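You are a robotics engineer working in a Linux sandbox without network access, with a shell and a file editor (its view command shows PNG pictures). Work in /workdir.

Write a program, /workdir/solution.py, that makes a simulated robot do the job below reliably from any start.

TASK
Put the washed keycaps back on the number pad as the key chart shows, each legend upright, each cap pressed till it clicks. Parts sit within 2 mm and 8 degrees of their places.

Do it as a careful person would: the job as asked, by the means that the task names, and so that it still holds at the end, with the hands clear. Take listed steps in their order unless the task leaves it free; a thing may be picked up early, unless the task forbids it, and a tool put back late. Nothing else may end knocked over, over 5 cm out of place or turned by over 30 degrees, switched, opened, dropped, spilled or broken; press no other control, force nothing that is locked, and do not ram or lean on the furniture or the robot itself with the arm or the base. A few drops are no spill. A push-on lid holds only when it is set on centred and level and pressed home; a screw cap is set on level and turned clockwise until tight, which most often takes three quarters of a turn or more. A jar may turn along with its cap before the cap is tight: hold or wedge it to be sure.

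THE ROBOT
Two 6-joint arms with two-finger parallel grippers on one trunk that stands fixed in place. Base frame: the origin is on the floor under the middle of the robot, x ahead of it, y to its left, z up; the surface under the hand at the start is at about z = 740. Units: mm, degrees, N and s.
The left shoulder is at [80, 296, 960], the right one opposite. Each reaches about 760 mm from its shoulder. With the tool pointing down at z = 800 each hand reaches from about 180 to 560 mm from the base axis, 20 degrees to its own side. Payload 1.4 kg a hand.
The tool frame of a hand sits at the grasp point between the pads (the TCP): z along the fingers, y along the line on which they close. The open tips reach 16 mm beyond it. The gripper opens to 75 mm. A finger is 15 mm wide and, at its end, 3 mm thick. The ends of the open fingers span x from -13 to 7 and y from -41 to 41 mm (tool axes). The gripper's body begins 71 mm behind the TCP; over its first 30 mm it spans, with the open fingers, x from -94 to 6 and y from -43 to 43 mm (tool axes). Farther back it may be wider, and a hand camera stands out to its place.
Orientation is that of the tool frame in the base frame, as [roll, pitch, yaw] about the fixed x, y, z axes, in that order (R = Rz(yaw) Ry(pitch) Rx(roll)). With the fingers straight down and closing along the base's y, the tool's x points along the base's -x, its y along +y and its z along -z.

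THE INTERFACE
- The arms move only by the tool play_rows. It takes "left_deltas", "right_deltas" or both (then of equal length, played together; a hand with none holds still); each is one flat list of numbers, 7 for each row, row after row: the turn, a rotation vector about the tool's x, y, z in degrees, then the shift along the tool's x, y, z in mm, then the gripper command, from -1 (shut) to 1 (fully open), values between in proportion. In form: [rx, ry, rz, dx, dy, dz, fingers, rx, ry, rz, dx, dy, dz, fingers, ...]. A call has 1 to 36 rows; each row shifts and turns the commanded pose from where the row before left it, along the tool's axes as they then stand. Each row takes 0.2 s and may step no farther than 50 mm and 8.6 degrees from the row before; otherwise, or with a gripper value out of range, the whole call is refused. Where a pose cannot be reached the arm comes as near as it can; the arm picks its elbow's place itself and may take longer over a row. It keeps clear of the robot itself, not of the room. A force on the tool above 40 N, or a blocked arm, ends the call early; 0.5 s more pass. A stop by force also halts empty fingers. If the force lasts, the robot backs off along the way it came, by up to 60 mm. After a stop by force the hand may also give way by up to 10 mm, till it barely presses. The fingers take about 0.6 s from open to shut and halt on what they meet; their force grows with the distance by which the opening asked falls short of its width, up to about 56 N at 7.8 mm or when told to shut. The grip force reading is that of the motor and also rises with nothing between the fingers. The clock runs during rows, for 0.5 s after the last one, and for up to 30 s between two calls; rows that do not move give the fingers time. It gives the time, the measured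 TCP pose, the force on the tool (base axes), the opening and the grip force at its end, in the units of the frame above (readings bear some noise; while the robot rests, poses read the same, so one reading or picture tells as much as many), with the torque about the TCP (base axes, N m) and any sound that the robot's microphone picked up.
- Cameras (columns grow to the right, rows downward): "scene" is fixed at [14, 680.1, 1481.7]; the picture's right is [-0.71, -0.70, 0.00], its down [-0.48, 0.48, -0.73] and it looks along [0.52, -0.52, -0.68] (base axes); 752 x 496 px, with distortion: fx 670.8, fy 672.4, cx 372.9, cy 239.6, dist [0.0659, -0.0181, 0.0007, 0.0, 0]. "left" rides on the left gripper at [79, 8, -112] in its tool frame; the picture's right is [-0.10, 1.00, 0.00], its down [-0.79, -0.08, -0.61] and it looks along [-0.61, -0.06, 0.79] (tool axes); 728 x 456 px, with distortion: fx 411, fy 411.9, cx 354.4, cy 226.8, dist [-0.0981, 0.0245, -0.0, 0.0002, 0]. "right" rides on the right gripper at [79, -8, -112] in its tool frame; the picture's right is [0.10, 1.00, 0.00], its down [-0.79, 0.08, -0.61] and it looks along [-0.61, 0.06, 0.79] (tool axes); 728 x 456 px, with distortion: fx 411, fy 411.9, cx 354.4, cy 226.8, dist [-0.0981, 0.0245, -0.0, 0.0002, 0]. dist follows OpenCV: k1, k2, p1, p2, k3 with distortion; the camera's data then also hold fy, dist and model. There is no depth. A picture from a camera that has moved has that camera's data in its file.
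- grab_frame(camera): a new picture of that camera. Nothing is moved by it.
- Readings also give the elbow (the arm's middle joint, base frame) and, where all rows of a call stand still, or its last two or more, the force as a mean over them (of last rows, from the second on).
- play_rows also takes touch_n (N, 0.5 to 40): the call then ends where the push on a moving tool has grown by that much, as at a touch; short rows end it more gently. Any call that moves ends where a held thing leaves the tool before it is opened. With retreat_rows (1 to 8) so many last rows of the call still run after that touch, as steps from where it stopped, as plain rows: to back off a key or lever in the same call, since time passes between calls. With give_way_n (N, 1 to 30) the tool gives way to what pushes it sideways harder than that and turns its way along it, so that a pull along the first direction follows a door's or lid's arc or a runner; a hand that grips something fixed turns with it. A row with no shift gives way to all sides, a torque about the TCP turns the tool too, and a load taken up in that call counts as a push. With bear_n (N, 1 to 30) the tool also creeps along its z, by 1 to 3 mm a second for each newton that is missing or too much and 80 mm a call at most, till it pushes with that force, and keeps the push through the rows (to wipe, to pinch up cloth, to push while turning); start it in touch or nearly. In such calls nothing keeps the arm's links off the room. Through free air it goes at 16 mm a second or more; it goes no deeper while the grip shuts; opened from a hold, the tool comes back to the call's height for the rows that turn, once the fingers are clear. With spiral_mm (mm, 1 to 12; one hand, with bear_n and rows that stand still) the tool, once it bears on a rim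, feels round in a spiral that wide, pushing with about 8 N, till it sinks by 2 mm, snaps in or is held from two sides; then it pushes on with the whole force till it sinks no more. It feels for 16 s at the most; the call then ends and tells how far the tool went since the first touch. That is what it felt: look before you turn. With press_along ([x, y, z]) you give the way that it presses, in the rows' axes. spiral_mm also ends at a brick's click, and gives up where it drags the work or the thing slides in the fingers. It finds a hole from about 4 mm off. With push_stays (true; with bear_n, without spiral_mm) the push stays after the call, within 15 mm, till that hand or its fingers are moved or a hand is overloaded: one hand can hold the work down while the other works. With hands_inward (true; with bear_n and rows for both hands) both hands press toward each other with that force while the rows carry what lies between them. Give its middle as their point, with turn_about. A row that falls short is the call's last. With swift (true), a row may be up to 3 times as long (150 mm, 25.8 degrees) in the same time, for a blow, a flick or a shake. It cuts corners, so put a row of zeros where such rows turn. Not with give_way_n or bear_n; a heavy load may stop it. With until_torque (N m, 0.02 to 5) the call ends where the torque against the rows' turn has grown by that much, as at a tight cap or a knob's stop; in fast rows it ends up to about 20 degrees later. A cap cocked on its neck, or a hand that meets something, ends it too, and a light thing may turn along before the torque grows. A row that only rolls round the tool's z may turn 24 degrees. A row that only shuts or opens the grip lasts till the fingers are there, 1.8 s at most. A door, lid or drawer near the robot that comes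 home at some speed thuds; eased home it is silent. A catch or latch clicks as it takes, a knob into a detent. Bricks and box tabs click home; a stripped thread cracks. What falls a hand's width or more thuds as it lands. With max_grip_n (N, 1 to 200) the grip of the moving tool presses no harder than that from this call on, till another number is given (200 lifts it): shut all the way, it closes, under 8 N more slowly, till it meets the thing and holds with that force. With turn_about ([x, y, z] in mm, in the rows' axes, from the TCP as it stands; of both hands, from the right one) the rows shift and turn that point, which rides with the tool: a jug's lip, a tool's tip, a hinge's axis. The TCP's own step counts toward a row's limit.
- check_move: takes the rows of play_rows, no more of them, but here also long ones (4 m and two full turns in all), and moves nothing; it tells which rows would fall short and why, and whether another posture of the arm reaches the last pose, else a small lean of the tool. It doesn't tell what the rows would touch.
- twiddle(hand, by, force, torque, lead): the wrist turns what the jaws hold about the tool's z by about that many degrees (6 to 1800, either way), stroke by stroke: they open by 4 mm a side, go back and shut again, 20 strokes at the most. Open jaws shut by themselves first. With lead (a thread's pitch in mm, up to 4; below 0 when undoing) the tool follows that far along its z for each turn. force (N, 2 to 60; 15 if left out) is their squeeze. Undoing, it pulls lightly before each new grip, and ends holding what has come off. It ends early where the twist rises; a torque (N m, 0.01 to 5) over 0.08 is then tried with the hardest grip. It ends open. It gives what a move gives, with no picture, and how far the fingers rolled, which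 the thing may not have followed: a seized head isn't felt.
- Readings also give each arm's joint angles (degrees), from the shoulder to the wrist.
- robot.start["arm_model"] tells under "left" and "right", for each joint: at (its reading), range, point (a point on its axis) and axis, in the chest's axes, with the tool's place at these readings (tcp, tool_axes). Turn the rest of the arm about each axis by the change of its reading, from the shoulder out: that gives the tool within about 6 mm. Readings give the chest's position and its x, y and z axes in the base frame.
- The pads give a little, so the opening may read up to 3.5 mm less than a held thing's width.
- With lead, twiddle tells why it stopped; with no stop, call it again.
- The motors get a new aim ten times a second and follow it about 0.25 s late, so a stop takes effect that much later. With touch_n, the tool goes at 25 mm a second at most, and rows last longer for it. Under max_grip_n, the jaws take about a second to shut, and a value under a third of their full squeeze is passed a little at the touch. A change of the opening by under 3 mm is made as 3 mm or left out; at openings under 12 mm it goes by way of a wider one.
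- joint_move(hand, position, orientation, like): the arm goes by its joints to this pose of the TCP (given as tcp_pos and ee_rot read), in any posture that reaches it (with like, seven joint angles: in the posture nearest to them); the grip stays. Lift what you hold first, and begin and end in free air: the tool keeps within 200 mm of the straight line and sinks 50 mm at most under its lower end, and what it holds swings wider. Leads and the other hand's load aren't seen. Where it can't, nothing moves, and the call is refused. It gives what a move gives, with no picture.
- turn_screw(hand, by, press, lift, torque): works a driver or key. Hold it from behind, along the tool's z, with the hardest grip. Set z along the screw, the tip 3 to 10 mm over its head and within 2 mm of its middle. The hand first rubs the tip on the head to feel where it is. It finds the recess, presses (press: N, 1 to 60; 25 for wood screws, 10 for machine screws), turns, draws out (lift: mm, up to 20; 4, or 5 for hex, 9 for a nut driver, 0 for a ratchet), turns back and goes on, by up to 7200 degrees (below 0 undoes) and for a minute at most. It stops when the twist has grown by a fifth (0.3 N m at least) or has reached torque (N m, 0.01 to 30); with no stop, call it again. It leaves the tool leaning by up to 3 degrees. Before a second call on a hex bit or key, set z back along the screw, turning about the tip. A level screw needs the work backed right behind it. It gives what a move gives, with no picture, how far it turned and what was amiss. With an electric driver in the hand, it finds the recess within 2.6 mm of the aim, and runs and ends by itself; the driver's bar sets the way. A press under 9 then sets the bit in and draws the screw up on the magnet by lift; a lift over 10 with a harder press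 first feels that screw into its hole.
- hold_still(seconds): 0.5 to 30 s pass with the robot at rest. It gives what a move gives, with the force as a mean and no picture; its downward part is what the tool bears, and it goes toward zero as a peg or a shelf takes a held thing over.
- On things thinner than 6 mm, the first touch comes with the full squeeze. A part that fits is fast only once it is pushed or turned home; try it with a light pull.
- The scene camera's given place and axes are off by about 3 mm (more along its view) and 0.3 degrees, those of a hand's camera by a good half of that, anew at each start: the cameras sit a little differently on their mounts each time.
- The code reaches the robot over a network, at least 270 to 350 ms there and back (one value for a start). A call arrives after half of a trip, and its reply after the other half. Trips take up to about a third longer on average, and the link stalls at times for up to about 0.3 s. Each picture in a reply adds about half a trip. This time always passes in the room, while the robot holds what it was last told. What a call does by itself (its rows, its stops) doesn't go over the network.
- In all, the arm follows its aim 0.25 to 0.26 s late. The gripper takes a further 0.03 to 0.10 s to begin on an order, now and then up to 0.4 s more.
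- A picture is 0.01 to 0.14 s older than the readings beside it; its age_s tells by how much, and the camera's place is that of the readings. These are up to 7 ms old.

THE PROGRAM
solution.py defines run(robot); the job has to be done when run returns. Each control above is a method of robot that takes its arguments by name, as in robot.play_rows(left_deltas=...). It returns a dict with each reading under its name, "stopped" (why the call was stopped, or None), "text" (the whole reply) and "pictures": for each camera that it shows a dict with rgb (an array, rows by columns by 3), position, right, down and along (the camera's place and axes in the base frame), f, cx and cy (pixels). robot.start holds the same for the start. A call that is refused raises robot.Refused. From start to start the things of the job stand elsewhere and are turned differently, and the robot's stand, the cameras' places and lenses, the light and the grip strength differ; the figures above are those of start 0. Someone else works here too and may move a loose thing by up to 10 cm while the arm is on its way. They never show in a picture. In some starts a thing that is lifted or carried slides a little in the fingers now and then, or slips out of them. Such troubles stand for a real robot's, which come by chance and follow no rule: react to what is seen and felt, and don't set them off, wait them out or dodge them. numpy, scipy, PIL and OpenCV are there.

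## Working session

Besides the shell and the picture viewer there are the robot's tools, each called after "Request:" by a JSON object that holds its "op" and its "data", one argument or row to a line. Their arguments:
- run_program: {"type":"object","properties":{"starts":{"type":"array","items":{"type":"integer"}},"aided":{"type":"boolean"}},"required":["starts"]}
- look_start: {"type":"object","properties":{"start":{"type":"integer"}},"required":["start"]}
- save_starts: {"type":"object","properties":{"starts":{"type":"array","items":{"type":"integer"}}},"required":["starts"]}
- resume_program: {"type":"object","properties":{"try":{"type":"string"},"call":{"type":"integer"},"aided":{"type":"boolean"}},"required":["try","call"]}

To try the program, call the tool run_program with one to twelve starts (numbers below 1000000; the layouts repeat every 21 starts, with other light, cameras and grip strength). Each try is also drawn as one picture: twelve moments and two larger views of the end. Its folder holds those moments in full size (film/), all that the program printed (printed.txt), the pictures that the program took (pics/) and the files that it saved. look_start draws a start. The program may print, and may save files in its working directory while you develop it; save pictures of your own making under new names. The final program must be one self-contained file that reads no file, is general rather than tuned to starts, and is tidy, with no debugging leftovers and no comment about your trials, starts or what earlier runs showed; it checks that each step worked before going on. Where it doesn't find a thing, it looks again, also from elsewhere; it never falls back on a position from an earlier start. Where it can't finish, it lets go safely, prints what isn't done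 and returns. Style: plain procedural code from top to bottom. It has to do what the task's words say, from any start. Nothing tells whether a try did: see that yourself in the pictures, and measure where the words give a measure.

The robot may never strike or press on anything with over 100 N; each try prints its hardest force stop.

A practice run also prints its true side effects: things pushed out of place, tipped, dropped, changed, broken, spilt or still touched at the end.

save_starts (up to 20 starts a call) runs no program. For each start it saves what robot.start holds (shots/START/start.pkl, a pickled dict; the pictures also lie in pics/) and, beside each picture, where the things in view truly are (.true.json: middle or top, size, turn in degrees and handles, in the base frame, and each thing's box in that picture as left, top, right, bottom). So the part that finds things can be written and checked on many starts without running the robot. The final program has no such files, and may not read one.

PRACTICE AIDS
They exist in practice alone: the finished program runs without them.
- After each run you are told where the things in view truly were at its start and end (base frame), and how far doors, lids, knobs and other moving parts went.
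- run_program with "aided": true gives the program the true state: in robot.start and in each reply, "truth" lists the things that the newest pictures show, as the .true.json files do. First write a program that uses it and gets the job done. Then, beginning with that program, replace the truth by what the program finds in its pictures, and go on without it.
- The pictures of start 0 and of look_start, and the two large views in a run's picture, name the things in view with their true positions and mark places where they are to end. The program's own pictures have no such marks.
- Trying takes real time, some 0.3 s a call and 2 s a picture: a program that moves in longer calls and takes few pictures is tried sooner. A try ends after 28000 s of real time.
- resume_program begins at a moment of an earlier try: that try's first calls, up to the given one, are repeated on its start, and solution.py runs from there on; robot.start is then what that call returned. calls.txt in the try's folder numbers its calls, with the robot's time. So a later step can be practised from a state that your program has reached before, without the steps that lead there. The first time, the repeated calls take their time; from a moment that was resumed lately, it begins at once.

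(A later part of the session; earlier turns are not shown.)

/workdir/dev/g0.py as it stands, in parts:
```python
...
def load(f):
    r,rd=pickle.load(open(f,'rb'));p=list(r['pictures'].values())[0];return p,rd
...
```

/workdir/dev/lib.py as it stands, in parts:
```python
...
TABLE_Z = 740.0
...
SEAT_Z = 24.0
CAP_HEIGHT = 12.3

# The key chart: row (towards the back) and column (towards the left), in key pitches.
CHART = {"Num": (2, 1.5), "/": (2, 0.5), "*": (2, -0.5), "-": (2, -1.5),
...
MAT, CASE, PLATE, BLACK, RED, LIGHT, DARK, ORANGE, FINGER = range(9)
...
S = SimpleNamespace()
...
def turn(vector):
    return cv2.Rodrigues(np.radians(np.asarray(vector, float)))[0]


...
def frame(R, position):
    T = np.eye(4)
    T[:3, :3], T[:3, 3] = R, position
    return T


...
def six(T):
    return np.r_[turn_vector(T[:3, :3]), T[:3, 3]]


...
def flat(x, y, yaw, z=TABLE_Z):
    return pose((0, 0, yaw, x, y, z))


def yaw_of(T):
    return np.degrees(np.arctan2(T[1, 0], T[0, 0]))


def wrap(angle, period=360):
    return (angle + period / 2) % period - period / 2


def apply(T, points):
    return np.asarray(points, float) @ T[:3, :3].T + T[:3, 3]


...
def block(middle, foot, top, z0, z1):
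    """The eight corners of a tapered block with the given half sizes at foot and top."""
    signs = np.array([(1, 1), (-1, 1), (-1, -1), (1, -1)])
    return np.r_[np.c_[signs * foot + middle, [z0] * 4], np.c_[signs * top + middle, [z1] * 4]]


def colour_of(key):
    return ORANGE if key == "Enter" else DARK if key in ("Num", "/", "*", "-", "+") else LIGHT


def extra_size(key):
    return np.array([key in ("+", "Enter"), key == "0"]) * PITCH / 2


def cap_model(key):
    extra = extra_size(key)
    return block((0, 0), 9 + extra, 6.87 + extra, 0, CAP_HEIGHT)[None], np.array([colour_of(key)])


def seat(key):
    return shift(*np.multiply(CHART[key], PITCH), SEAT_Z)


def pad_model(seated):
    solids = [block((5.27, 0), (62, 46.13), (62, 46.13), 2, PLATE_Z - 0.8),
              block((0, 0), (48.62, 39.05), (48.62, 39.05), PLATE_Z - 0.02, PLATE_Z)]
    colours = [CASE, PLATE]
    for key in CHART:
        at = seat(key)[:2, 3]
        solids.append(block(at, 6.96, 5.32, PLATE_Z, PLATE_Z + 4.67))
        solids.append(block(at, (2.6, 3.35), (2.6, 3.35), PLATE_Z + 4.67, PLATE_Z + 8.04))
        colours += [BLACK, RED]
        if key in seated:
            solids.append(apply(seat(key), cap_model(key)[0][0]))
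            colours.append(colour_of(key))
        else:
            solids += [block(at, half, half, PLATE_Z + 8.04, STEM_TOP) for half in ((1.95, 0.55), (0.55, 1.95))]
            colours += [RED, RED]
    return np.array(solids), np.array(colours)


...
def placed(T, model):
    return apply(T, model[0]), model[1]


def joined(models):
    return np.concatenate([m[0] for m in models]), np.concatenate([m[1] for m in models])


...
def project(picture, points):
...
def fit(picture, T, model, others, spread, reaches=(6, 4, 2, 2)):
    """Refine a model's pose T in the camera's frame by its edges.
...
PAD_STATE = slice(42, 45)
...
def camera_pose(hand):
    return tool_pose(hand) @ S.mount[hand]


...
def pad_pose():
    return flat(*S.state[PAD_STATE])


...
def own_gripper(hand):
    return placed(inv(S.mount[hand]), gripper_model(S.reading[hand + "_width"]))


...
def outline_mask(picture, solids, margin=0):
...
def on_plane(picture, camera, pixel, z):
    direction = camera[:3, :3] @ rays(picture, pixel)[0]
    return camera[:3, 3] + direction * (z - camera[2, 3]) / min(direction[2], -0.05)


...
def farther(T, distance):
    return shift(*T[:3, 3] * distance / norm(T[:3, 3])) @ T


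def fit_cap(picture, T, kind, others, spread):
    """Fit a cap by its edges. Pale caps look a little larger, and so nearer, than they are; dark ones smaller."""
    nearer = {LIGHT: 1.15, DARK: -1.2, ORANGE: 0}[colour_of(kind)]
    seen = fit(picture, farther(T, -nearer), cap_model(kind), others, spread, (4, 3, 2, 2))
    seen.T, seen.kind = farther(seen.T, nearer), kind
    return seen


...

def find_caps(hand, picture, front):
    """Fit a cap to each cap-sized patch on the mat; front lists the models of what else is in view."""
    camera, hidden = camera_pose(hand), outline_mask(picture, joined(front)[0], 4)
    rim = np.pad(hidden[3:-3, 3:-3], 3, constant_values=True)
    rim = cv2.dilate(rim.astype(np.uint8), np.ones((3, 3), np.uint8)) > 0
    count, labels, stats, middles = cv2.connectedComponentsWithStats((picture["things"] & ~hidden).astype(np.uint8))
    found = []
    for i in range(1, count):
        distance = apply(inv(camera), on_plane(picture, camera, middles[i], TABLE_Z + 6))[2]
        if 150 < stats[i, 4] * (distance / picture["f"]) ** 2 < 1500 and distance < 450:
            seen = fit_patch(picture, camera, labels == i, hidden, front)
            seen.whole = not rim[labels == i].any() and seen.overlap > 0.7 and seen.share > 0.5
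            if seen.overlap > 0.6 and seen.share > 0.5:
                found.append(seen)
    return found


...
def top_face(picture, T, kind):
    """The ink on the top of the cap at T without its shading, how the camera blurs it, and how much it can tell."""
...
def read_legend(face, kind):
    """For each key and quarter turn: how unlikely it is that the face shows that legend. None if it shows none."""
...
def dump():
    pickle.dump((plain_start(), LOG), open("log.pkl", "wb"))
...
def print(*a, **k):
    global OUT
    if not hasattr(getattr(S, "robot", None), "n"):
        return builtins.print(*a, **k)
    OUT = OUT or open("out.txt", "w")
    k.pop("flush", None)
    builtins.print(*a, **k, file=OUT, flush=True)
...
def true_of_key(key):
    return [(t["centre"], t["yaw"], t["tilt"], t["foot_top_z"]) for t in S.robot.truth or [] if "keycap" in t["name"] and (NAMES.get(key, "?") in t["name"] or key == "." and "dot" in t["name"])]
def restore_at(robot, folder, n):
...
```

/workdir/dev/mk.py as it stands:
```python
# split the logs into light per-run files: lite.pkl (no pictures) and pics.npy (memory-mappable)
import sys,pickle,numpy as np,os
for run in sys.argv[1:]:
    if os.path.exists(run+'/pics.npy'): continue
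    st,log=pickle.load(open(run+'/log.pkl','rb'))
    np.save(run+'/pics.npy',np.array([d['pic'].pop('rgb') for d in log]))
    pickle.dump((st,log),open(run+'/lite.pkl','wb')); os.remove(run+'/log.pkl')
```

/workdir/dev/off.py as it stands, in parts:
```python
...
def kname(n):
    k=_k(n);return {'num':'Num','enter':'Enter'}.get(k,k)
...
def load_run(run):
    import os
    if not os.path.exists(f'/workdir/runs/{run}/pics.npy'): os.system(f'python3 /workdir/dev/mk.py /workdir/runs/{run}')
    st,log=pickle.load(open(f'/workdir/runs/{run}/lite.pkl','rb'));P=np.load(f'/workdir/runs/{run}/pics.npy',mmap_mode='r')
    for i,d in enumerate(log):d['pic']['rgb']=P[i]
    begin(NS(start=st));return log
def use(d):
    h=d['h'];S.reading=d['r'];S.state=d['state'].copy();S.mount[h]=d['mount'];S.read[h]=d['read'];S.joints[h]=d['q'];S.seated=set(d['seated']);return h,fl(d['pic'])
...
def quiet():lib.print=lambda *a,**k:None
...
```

View /workdir/dev/v.png

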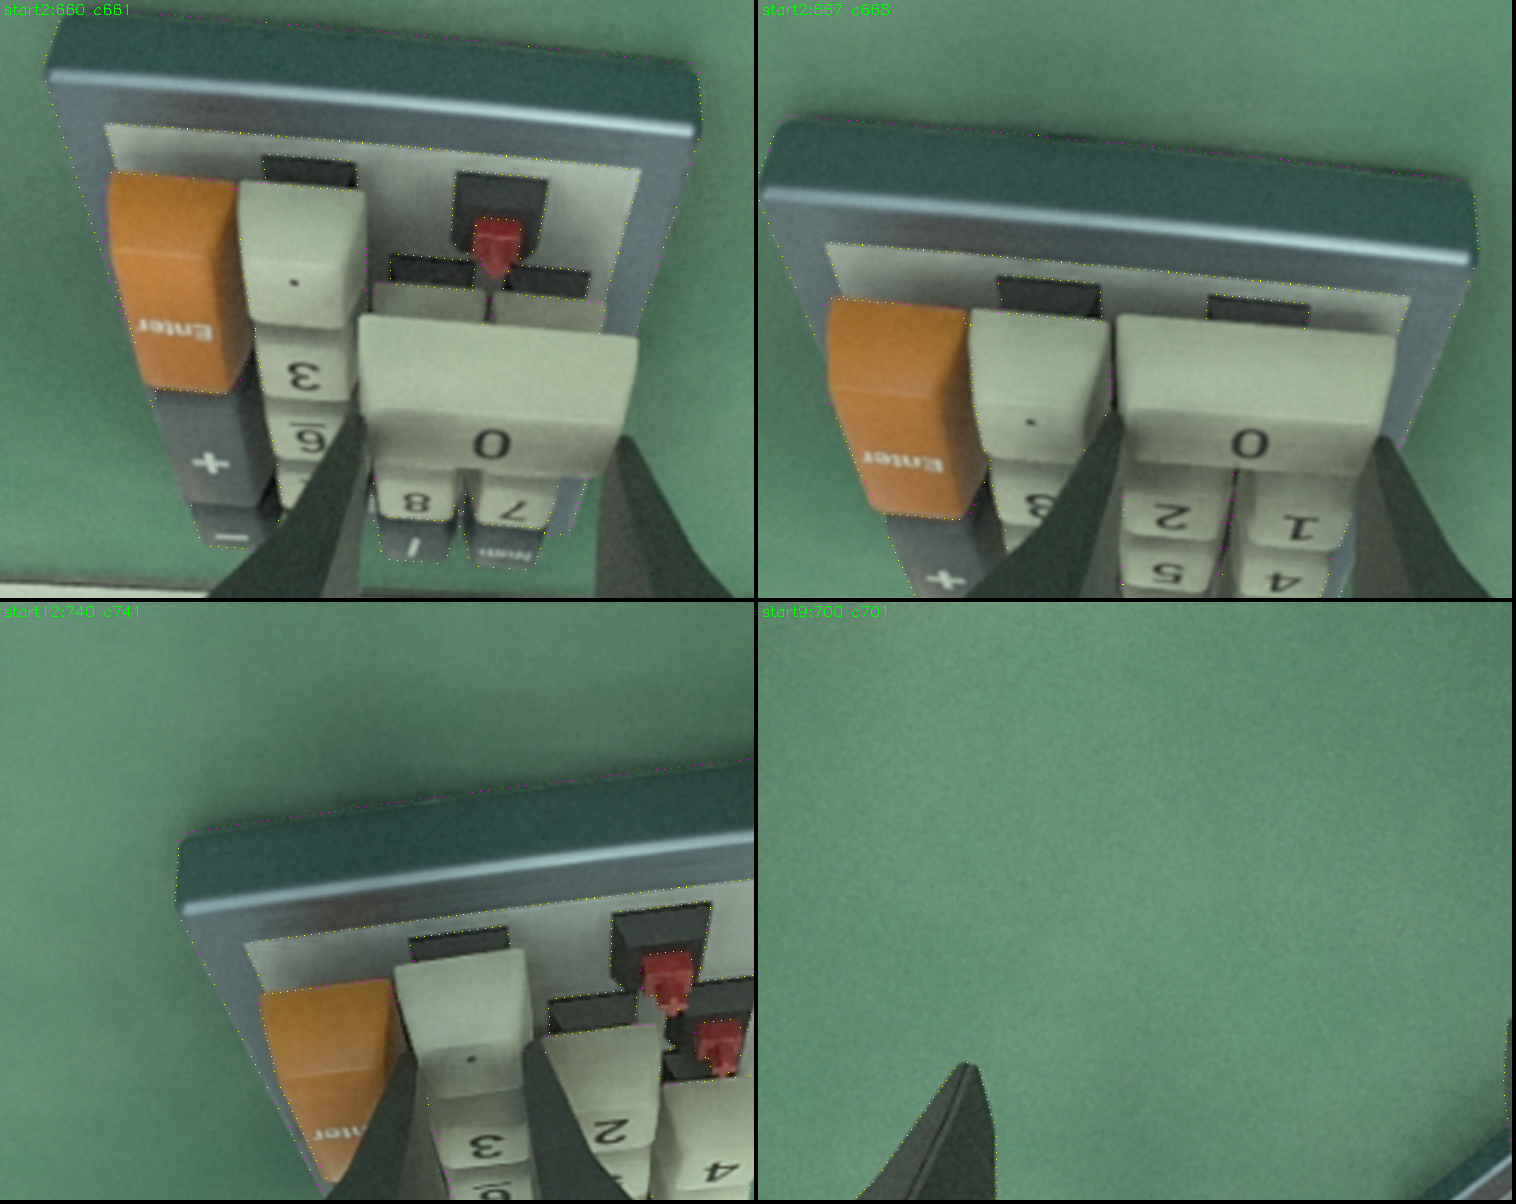

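```bash
cd /workdir && cat dev/t1.py | head -30; cat > dev/mkb.py <<'EOF'
# collect blobs with truth from the logged runs
import sys; sys.path.insert(0,'dev')
from off import *
import glob,os
quiet();out=[];rng=np.random.default_rng(0)
for run in sys.argv[2:]:
    log=load_run(run);known={}
    for d in log:
        for t in d['truth'] or []:
            if 'keycap' in t['name']:known[kname(t['name'])]=t
        tipped=[t for t in known.values() if t['tilt']>20 and t['foot_top_z'][0]<745]
        if not tipped and rng.random()>0.25: continue
        h,p=use(d);cam=camera_pose(h)
        if not S.state[PAD_STATE].any(): continue
        front=[own_gripper(h),placed(inv(cam)@pad_pose(),pad_model(S.seated))]
        hidden=outline_mask(p,joined(front)[0],4)
        rim=cv2.dilate(np.pad(hidden[3:-3,3:-3],3,constant_values=True).astype('u1'),np.ones((3,3),'u1'))>0
        n,lab,st,mid=cv2.connectedComponentsWithStats((p['things']&~hidden).astype('u1'))
        for i in range(1,n):
            P=on_plane(p,cam,mid[i],TABLE_Z+6);dist=apply(inv(cam),P)[2]
            if not(100<st[i,4]*(dist/p['f'])**2<1500 and dist<450) or rim[lab==i].any(): continue
            k=min(known,key=lambda k:norm(np.subtract(known[k]['centre'],P)),default=None)
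            if k is None or norm(np.subtract(known[k]['centre'],P))>8+dist/30 or known[k]['foot_top_z'][0]>742: continue
            t=known[k]
            if t['tilt']<20 and tipped and rng.random()>0.25: continue
            x,y,w,hh=st[i,:4];x0,y0=max(x-30,0),max(y-30,0);sl=np.s_[y0:y+hh+30,x0:x+w+30]
            q=dict(p,rgb=p['rgb'][sl].copy(),things=p['things'][sl].copy(),cx=p['cx']-x0,cy=p['cy']-y0)
            out.append(dict(run=run,call=d['call'],key=k,t=t,pic=q,cam=cam,patch=(lab==i)[sl].copy(),hidden=hidden[sl].copy(),front=front[:1],dist=norm(P-cam[:3,3]),elev=np.degrees(np.arcsin((cam[2,3]-P[2])/norm(P-cam[:3,3])))))
    print(run,len(out),sum(o['t']['tilt']>20 for o in out),flush=True)
pickle.dump(out,open(sys.argv[1],'wb'))
EOF
(python3 dev/mkb.py dev/blobsA.pkl 028_start{0,4,7,1,2,3} > /tmp/a.txt 2>&1 &  python3 dev/mkb.py dev/blobsB.pkl 028_start{10,11,5,6,9,12} > /tmp/b.txt 2>&1; wait); cat /tmp/a.txt /tmp/b.txt; df -h /workdir | tail -1
```

```text
import sys; sys.path.insert(0,'dev')
from off import *
quiet();ims=[]
for run in ['028_start%d'%s for s in (4,11,0,7,10)]:
    log=load_run(run);best={}
    for d in log:
        h=d['h'];S.state=d['state'];S.mount[h]=d['mount'];S.read[h]=d['read'];S.joints[h]=d['q'];cam=camera_pose(h)
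        for t in d['truth']:
            if 'keycap' in t['name'] and t['tilt']>30:
                P=apply(inv(cam),t['centre']);u=project(d['pic'],P)
                if 70<u[0]<650 and 60<u[1]<390 and P[2]>0: best.setdefault((t['name'],t['tilt']//20),[]).append((norm(P),d,u,t))
    for k,v in best.items():
        v.sort(key=lambda x:x[0])
        for dist,d,u,t in [v[0],v[len(v)//3]]:
            r=int(411*28/dist);p=fl(d['pic']);im=cv2.getRectSubPix(np.clip(p['rgb'][:,:,::-1]*1.25,0,255).astype('u1'),(2*r,2*r),tuple(u))
            im=cv2.resize(im,(170,170),interpolation=cv2.INTER_CUBIC);cv2.putText(im,'%s %s t%d d%d'%(run[9:],kname(t['name']),t['tilt'],dist),(2,12),0,0.42,(0,255,255));ims.append(im)
cv2.imwrite('dev/v.png',vcat([hcat(ims[i:i+7]) for i in range(0,len(ims),7)]))
028_start0 205 107
028_start4 322 107
028_start7 468 158
028_start1 573 158
028_start2 639 158
028_start3 758 158
028_start10 204 87
028_start11 377 160
028_start5 511 160
028_start6 633 160
028_start9 722 160
028_start12 804 160
/dev/vda        252G   11G   71G  14% /
```

```bash
cd /workdir && cat > dev/c1.py <<'EOF'
import sys; sys.path.insert(0,'dev')
from off import *
B=pickle.load(open('dev/blobsA.pkl','rb'))+pickle.load(open('dev/blobsB.pkl','rb'))
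im=np.full((700,1500,3),255,'u1');col={LIGHT:(0,160,0),DARK:(200,0,0),ORANGE:(0,120,255)}
F=[]
for b in B:
    px=cv2.GaussianBlur(b['pic']['rgb'],(0,0),1)[cv2.erode(b['patch'].astype('u1'),np.ones((3,3),'u1'))>0]
    if len(px)<20: continue
    ring=cv2.dilate(b['patch'].astype('u1'),np.ones((41,41),'u1')).astype(bool)&~b['pic']['things']
    mat=np.percentile(b['pic']['rgb'][ring],70,axis=0)
    o=np.argsort(px.sum(1));m=np.median(px,axis=0);u=np.median(px[o[int(len(o)*.6):int(len(o)*.9)]],axis=0)
    c=colour_of(b['key']);F.append((c,m[2]/m[0],u[2]/u[0],u[0]/mat[0],b['t']['tilt']))
    for j,(x,y) in enumerate(((m[2]/m[0],m[0]/mat[0]),(u[2]/u[0],u[0]/mat[0]))):
        cv2.circle(im,(int(j*750+x*400),int(400-np.log(y)*230)),2 if b['t']['tilt']<20 else 4,col[c],-1 if b['t']['tilt']<20 else 1)
for j in (0,1):
    for x in (0.58,1.06):cv2.line(im,(int(j*750+x*400),0),(int(j*750+x*400),700),(0,0,0))
for y in (1,1.5,2):cv2.line(im,(0,int(400-np.log(y)*230)),(1500,int(400-np.log(y)*230)),(150,150,150))
cv2.imwrite('dev/v.png',im);F=np.array(F)
for k in (1,2):
    print([(c,np.percentile(F[F[:,0]==c,k],[0,1,50,99,100]).round(2)) for c in col])
EOF
rm -f dev/v.png; python3 dev/c1.py
```

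```text
[(5, array([0.84, 0.86, 0.92, 1.03, 1.29])), (6, array([1.11, 1.12, 1.2 , 1.54, 1.59])), (7, array([0.24, 0.24, 0.33, 0.65, 0.66]))]
[(5, array([0.85, 0.87, 0.93, 0.99, 1.03])), (6, array([1.08, 1.09, 1.17, 1.35, 1.45])), (7, array([0.23, 0.23, 0.33, 0.82, 0.83]))]
```

View /workdir/dev/v.png

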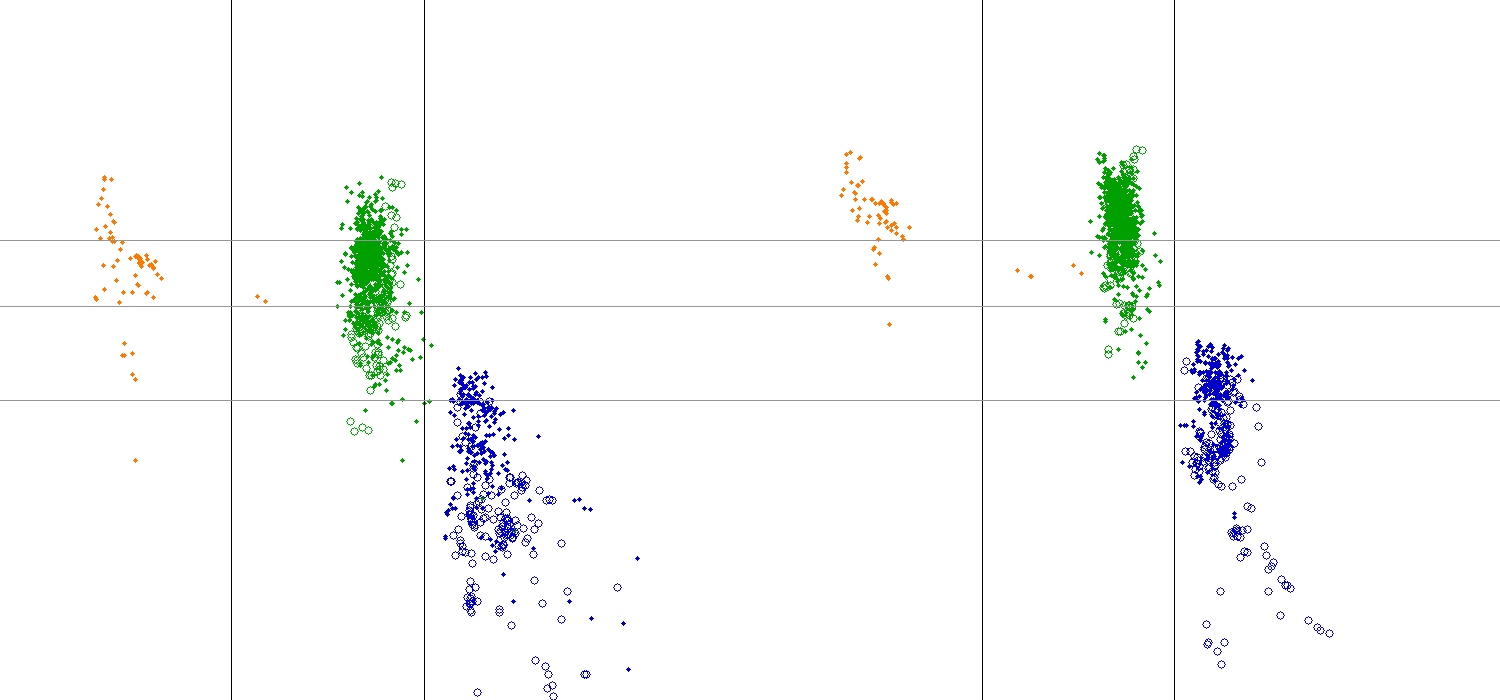

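```bash
cd /workdir && python3 - <<'EOF'
import re
p='src/b_edges.py';s=open(p).read()
s=s.replace('''def cap_model(key):
    extra = extra_size(key)
    return block((0, 0), 9 + extra, 6.87 + extra, 0, CAP_HEIGHT)[None], np.array([colour_of(key)])
''','''def cap_corners(key):
    return block((0, 0), 9 + extra_size(key), 6.87 + extra_size(key), 0, CAP_HEIGHT)


def resting(key, roll):
    """The pose of a cap that rests at the origin, rolled backwards by so much about its longer axis."""
    R = turn((0, -roll, 0)) @ turn((0, 0, 90 if roll and extra_size(key)[0] else 0))
    corners = cap_corners(key) @ R.T
    return frame(R, -np.r_[corners[:, :2].mean(0), corners[:, 2].min()])


def cap_model(key, roll=0):
    return apply(resting(key, roll), cap_corners(key))[None], np.array([colour_of(key)])


def symmetry(key, roll):
    """The least turn on the table after which a cap's outline is the same."""
    return 360 if roll % 180 else 180 if extra_size(key).any() else 90
''')
s=s.replace("solids.append(apply(seat(key), cap_model(key)[0][0]))","solids.append(apply(seat(key), cap_corners(key)))")
open(p,'w').write(s)
p='src/a_geom.py';s=open(p).read()
s=s.replace("CAP_HEIGHT = 12.3\n","CAP_HEIGHT = 12.3\nUPRIGHT, ON_SIDE, ON_TOP = 0, 101, 180\n")
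open(p,'w').write(s)
p='src/d_see.py';s=open(p).read()
a=s.index('def fit_cap(');b=s.index('def find_caps(')
s=s[:a]+'''def fit_cap(picture, T, kind, roll, others, spread):
    """Fit a cap by its edges. Pale caps look a little larger, and so nearer, than they are; dark ones smaller."""
    nearer = {LIGHT: 1.15, DARK: -1.2, ORANGE: 0}[colour_of(kind)]
    seen = fit(picture, farther(T, -nearer), cap_model(kind, roll), others, spread, (4, 3, 2, 2))
    seen.T, seen.kind, seen.roll = farther(seen.T, nearer), kind, roll
    return seen


def kinds_like(pixels):
    """A key of each shape that comes in the colour of these pixels."""
    red, _, blue = np.median(pixels, axis=0)
    if blue < 0.75 * red:
        return ["Enter"]
    red, _, blue = np.median(pixels[pixels.sum(1) >= np.percentile(pixels.sum(1), 55)], axis=0)
    return ["1", "0"] if blue < 1.055 * red else ["-", "+"]


def fit_patch(picture, camera, patch, hidden, front, roll):
    """Fit a cap that lies this way up to a patch of the picture that is of about a cap's size."""
    pixels = np.argwhere(patch)
    middle, (top, left), (bottom, right) = pixels.mean(0)[::-1], np.maximum(pixels.min(0) - 30, 0), pixels.max(0) + 30
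    part, shown = patch[top:bottom, left:right], ~hidden[top:bottom, left:right]
    tries = []
    for kind in kinds_like(picture["rgb"][patch]):
        corners = cap_model(kind, roll)[0][0]
        place = on_plane(picture, camera, middle, TABLE_Z + corners[:, 2].mean())
        for yaw in range(0, symmetry(kind, roll), 10):
            T = flat(*place[:2], yaw)
            hull = cv2.convexHull(project(picture, apply(inv(camera) @ T, corners)).astype(np.float32))
            moments = cv2.moments(hull)
            centre = np.array([moments["m10"], moments["m01"]]) / moments["m00"]
            T[:2, 3] += (place - on_plane(picture, camera, centre, place[2]))[:2]
            drawn = np.zeros(part.shape, np.uint8)
            cv2.fillConvexPoly(drawn, ((hull + middle - centre - (left, top)) * 16).astype(np.int32), 1, shift=4)
            both = drawn[part].sum()
            tries.append((both / (len(pixels) + drawn[shown].sum() - both), kind, T))
    tries.sort(key=lambda t: -t[0])
    other_ways = [t for t in tries if abs(wrap(yaw_of(t[2]) - yaw_of(tries[0][2]))) > 45 and roll == ON_SIDE]
    fits = []
    for overlap, kind, T in tries[:1] + other_ways[:1]:
        fits.append(fit_cap(picture, inv(camera) @ T, kind, roll, front, (1.5, 1.5, 10, 5, 5, 5)))
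        fits[-1].overlap = overlap
    return max(fits, key=merit)


def merit(seen):
    return seen.share + 2 * seen.overlap


'''+s[b:]
open(p,'w').write(s)
EOF
bash dev/build.sh; cat > dev/c2.py <<'EOF'
import sys; sys.path.insert(0,'dev')
from off import *
import lib;lib.DEBUG=False
B=pickle.load(open(sys.argv[1],'rb'));R=[]
for b in B:
    if b['dist']>340: continue
    f=[fit_patch(b['pic'],b['cam'],b['patch'],b['hidden'],b['front'],r) for r in (UPRIGHT,ON_SIDE,ON_TOP)]
    leg=read_legend(top_face(b['pic'],f[0].T,f[0].kind),f[0].kind) is not None
    R.append(dict(run=b['run'],call=b['call'],key=b['key'],t=b['t'],dist=b['dist'],elev=b['elev'],leg=leg,f=[(x.share,x.overlap,x.kind,six(b['cam']@x.T),yaw_of(b['cam']@x.T),x.count) for x in f]))
pickle.dump(R,open(sys.argv[1]+'.out','wb'))
EOF
cat > dev/c3.py <<'EOF'
import sys; sys.path.insert(0,'dev')
from off import *
R=sum((pickle.load(open('dev/blobs%s.pkl.out'%x,'rb')) for x in 'AB'),[])
cls=lambda r:0 if r['t']['tilt']<20 else 1 if r['t']['tilt']<150 else 2
for lo,hi in((0,190),(190,250),(250,340)):
  for a,b,m in((1,0,0),(0,1,0),(1,2,0),(1,4,0),(1,2,0.08),(1,4,.1)):
    M=np.zeros((3,3),int)
    for r in R:
        if lo<=r['dist']<hi:M[cls(r),0 if r['leg'] else np.argmax([a*f[0]+b*f[1]+m*(i==0) for i,f in enumerate(r['f'])])]+=1
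    print(lo,hi,(a,b,m),*M)
print('legend read',[(c,sum(r['leg'] for r in R if cls(r)==c),sum(cls(r)==c for r in R)) for c in range(3)])
E={}
for r in R:
    if cls(r)==1 and r['dist']<250:E.setdefault((r['run'],r['key']),[]).append(round(wrap(r['f'][1][4]-r['t']['yaw'])))
for k,v in E.items():print(k,v)
EOF
time (python3 dev/c2.py dev/blobsA.pkl & python3 dev/c2.py dev/blobsB.pkl; wait); python3 dev/c3.py
```

```text
0 190 (1, 0, 0) [329   0   0] [ 2 15  1] [ 5  4 36]
0 190 (0, 1, 0) [328   1   0] [9 8 1] [ 0  4 41]
0 190 (1, 2, 0) [329   0   0] [ 2 15  1] [ 1  2 42]
0 190 (1, 4, 0) [328   1   0] [ 4 13  1] [ 1  2 42]
0 190 (1, 2, 0.08) [329   0   0] [ 5 13  0] [ 5  2 38]
0 190 (1, 4, 0.1) [329   0   0] [10  8  0] [ 4  2 39]
190 250 (1, 0, 0) [292   0   0] [ 0 47  0] [ 1  3 94]
190 250 (0, 1, 0) [292   0   0] [ 0 42  5] [ 0  1 97]
190 250 (1, 2, 0) [292   0   0] [ 0 47  0] [ 2  2 94]
190 250 (1, 4, 0) [292   0   0] [ 0 47  0] [ 1  1 96]
190 250 (1, 2, 0.08) [292   0   0] [ 0 47  0] [ 3  1 94]
190 250 (1, 4, 0.1) [292   0   0] [ 0 47  0] [ 3  1 94]
250 340 (1, 0, 0) [407   1   0] [ 1 46  0] [ 4  4 35]
250 340 (0, 1, 0) [407   1   0] [ 5 42  0] [ 0  7 36]
250 340 (1, 2, 0) [407   1   0] [ 0 47  0] [ 1  5 37]
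250 340 (1, 4, 0) [407   1   0] [ 1 46  0] [ 0  6 37]
250 340 (1, 2, 0.08) [407   1   0] [ 2 45  0] [ 3  5 35]
250 340 (1, 4, 0.1) [407   1   0] [ 2 45  0] [ 2  4 37]
legend read [(0, 1001, 1029), (1, 0, 112), (2, 0, 186)]
('028_start0', '-') [-2, -1, 1, 1, 18, 1, -6, -165, -165, 1, 1, 1, 1, 1, 0, 1, -1, 0, -1, 0, -1, 0, 0, -1, -2, 0, -2, -1, 0, 1, 0]
('028_start0', '8') [180, 180, 179, 179, 180, 179, 179, 179, 179, 179, 179, 180, 179, -177, 179, 179, 178, 180, 179, 179, 179, -180, 180, -177, 180, 180, 179]
('028_start10', '/') [91, 93, 92, 92, 95, 94, 96]
real	0m47.909s
user	1m32.308s
sys	0m0.237s
```

```bash
cd /workdir && ls runs/031_start7/film | head -20; python3 - <<'EOF'
import cv2,glob
a=cv2.imread('start0/pics/000_scene.png');f=sorted(glob.glob('runs/031_start7/film/*'));b=cv2.imread(f[5]);print(a.shape,b.shape)
b=cv2.resize(b,(int(b.shape[1]*496/b.shape[0]),496));cv2.imwrite('dev/v.png',cv2.hconcat([a,b]))
EOF
```

```text
00_0s.png
01_28s.png
02_60s.png
03_92s.png
04_128s.png
05_167s.png
06_210s.png
07_263s.png
08_329s.png
09_408s.png
10_505s.png
11_596s.png
(496, 752, 3) (400, 640, 3)
```

View /workdir/dev/v.png

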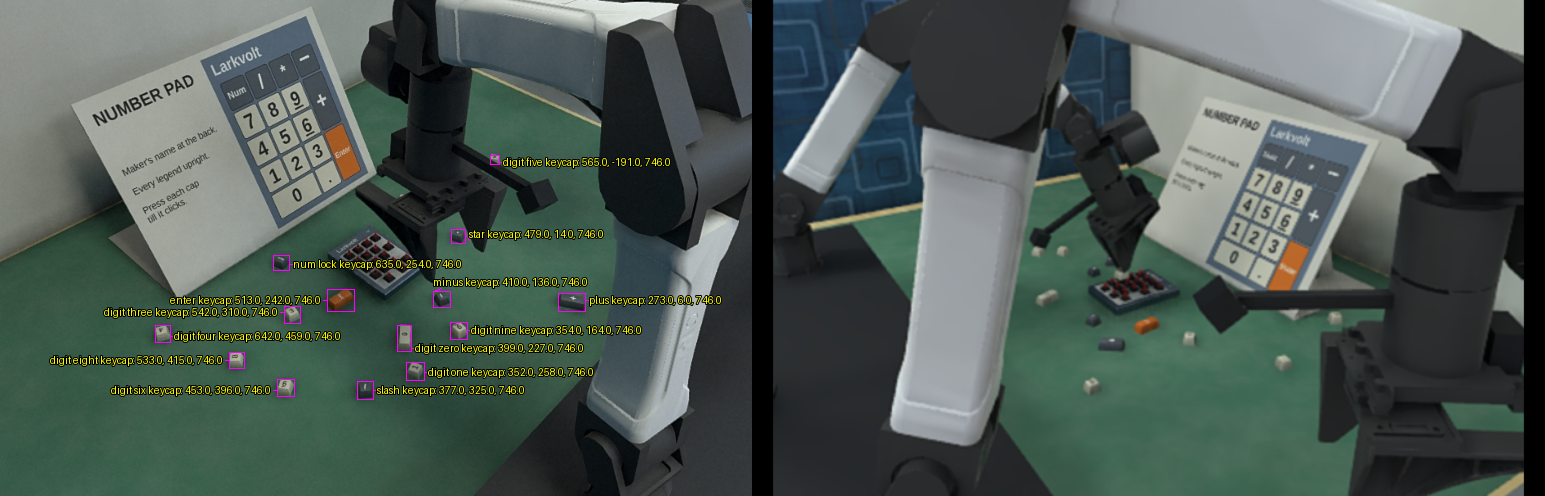

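```bash
cd /workdir && python3 - <<'EOF'
import glob,re,numpy as np
np.set_printoptions(precision=2,suppress=True)
num=lambda s:np.array([float(x) for x in re.findall(r'-?\d+\.?\d*',s)])
R={};H={}
for d in glob.glob('runs/028_start*'):
    for l in open(d+'/out.txt'):
        if l.startswith('CAP'):key=l.split()[1];c='E' if key=='Enter' else '0' if key=='0' else '+' if key=='+' else 'D' if key in('Num','/','*','-') else 'L'
        if 'off seat' in l:
            off=num(l.split(']')[0])
        if 'GRIP h' in l: H.setdefault(c,[]).append(num(l)[1]-num(l)[0])
        if 'SEATED' in l and 'clicked True' in l and off[5]<3:R.setdefault(c,[]).append(off)
for c,v in R.items():print(c,len(v),np.mean(v,0),np.std(v,0),'felt-seen %.2f %.2f'%(np.mean(H[c]),np.std(H[c])))
EOF
```

```text
D 38 [ 0.3   0.54  0.06 -0.09 -0.03 -1.91] [0.53 0.58 0.17 0.35 0.15 0.22] felt-seen -0.36 0.65
+ 10 [ 0.24  0.5  -0.04  0.33  0.01 -2.17] [0.67 0.42 0.2  0.31 0.13 0.22] felt-seen -0.23 0.53
L 97 [ 0.19  0.64  0.02 -0.18  0.03 -1.92] [0.59 0.37 0.13 0.32 0.16 0.21] felt-seen -0.32 0.76
E 11 [ 0.55  0.83  0.06 -0.38  0.04 -1.8 ] [0.71 0.32 0.14 0.33 0.15 0.26] felt-seen 0.80 0.55
0 6 [-0.24  0.38  0.01 -0.23  0.01 -1.64] [0.54 0.53 0.21 0.25 0.11 0.34] felt-seen -0.13 0.39
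```

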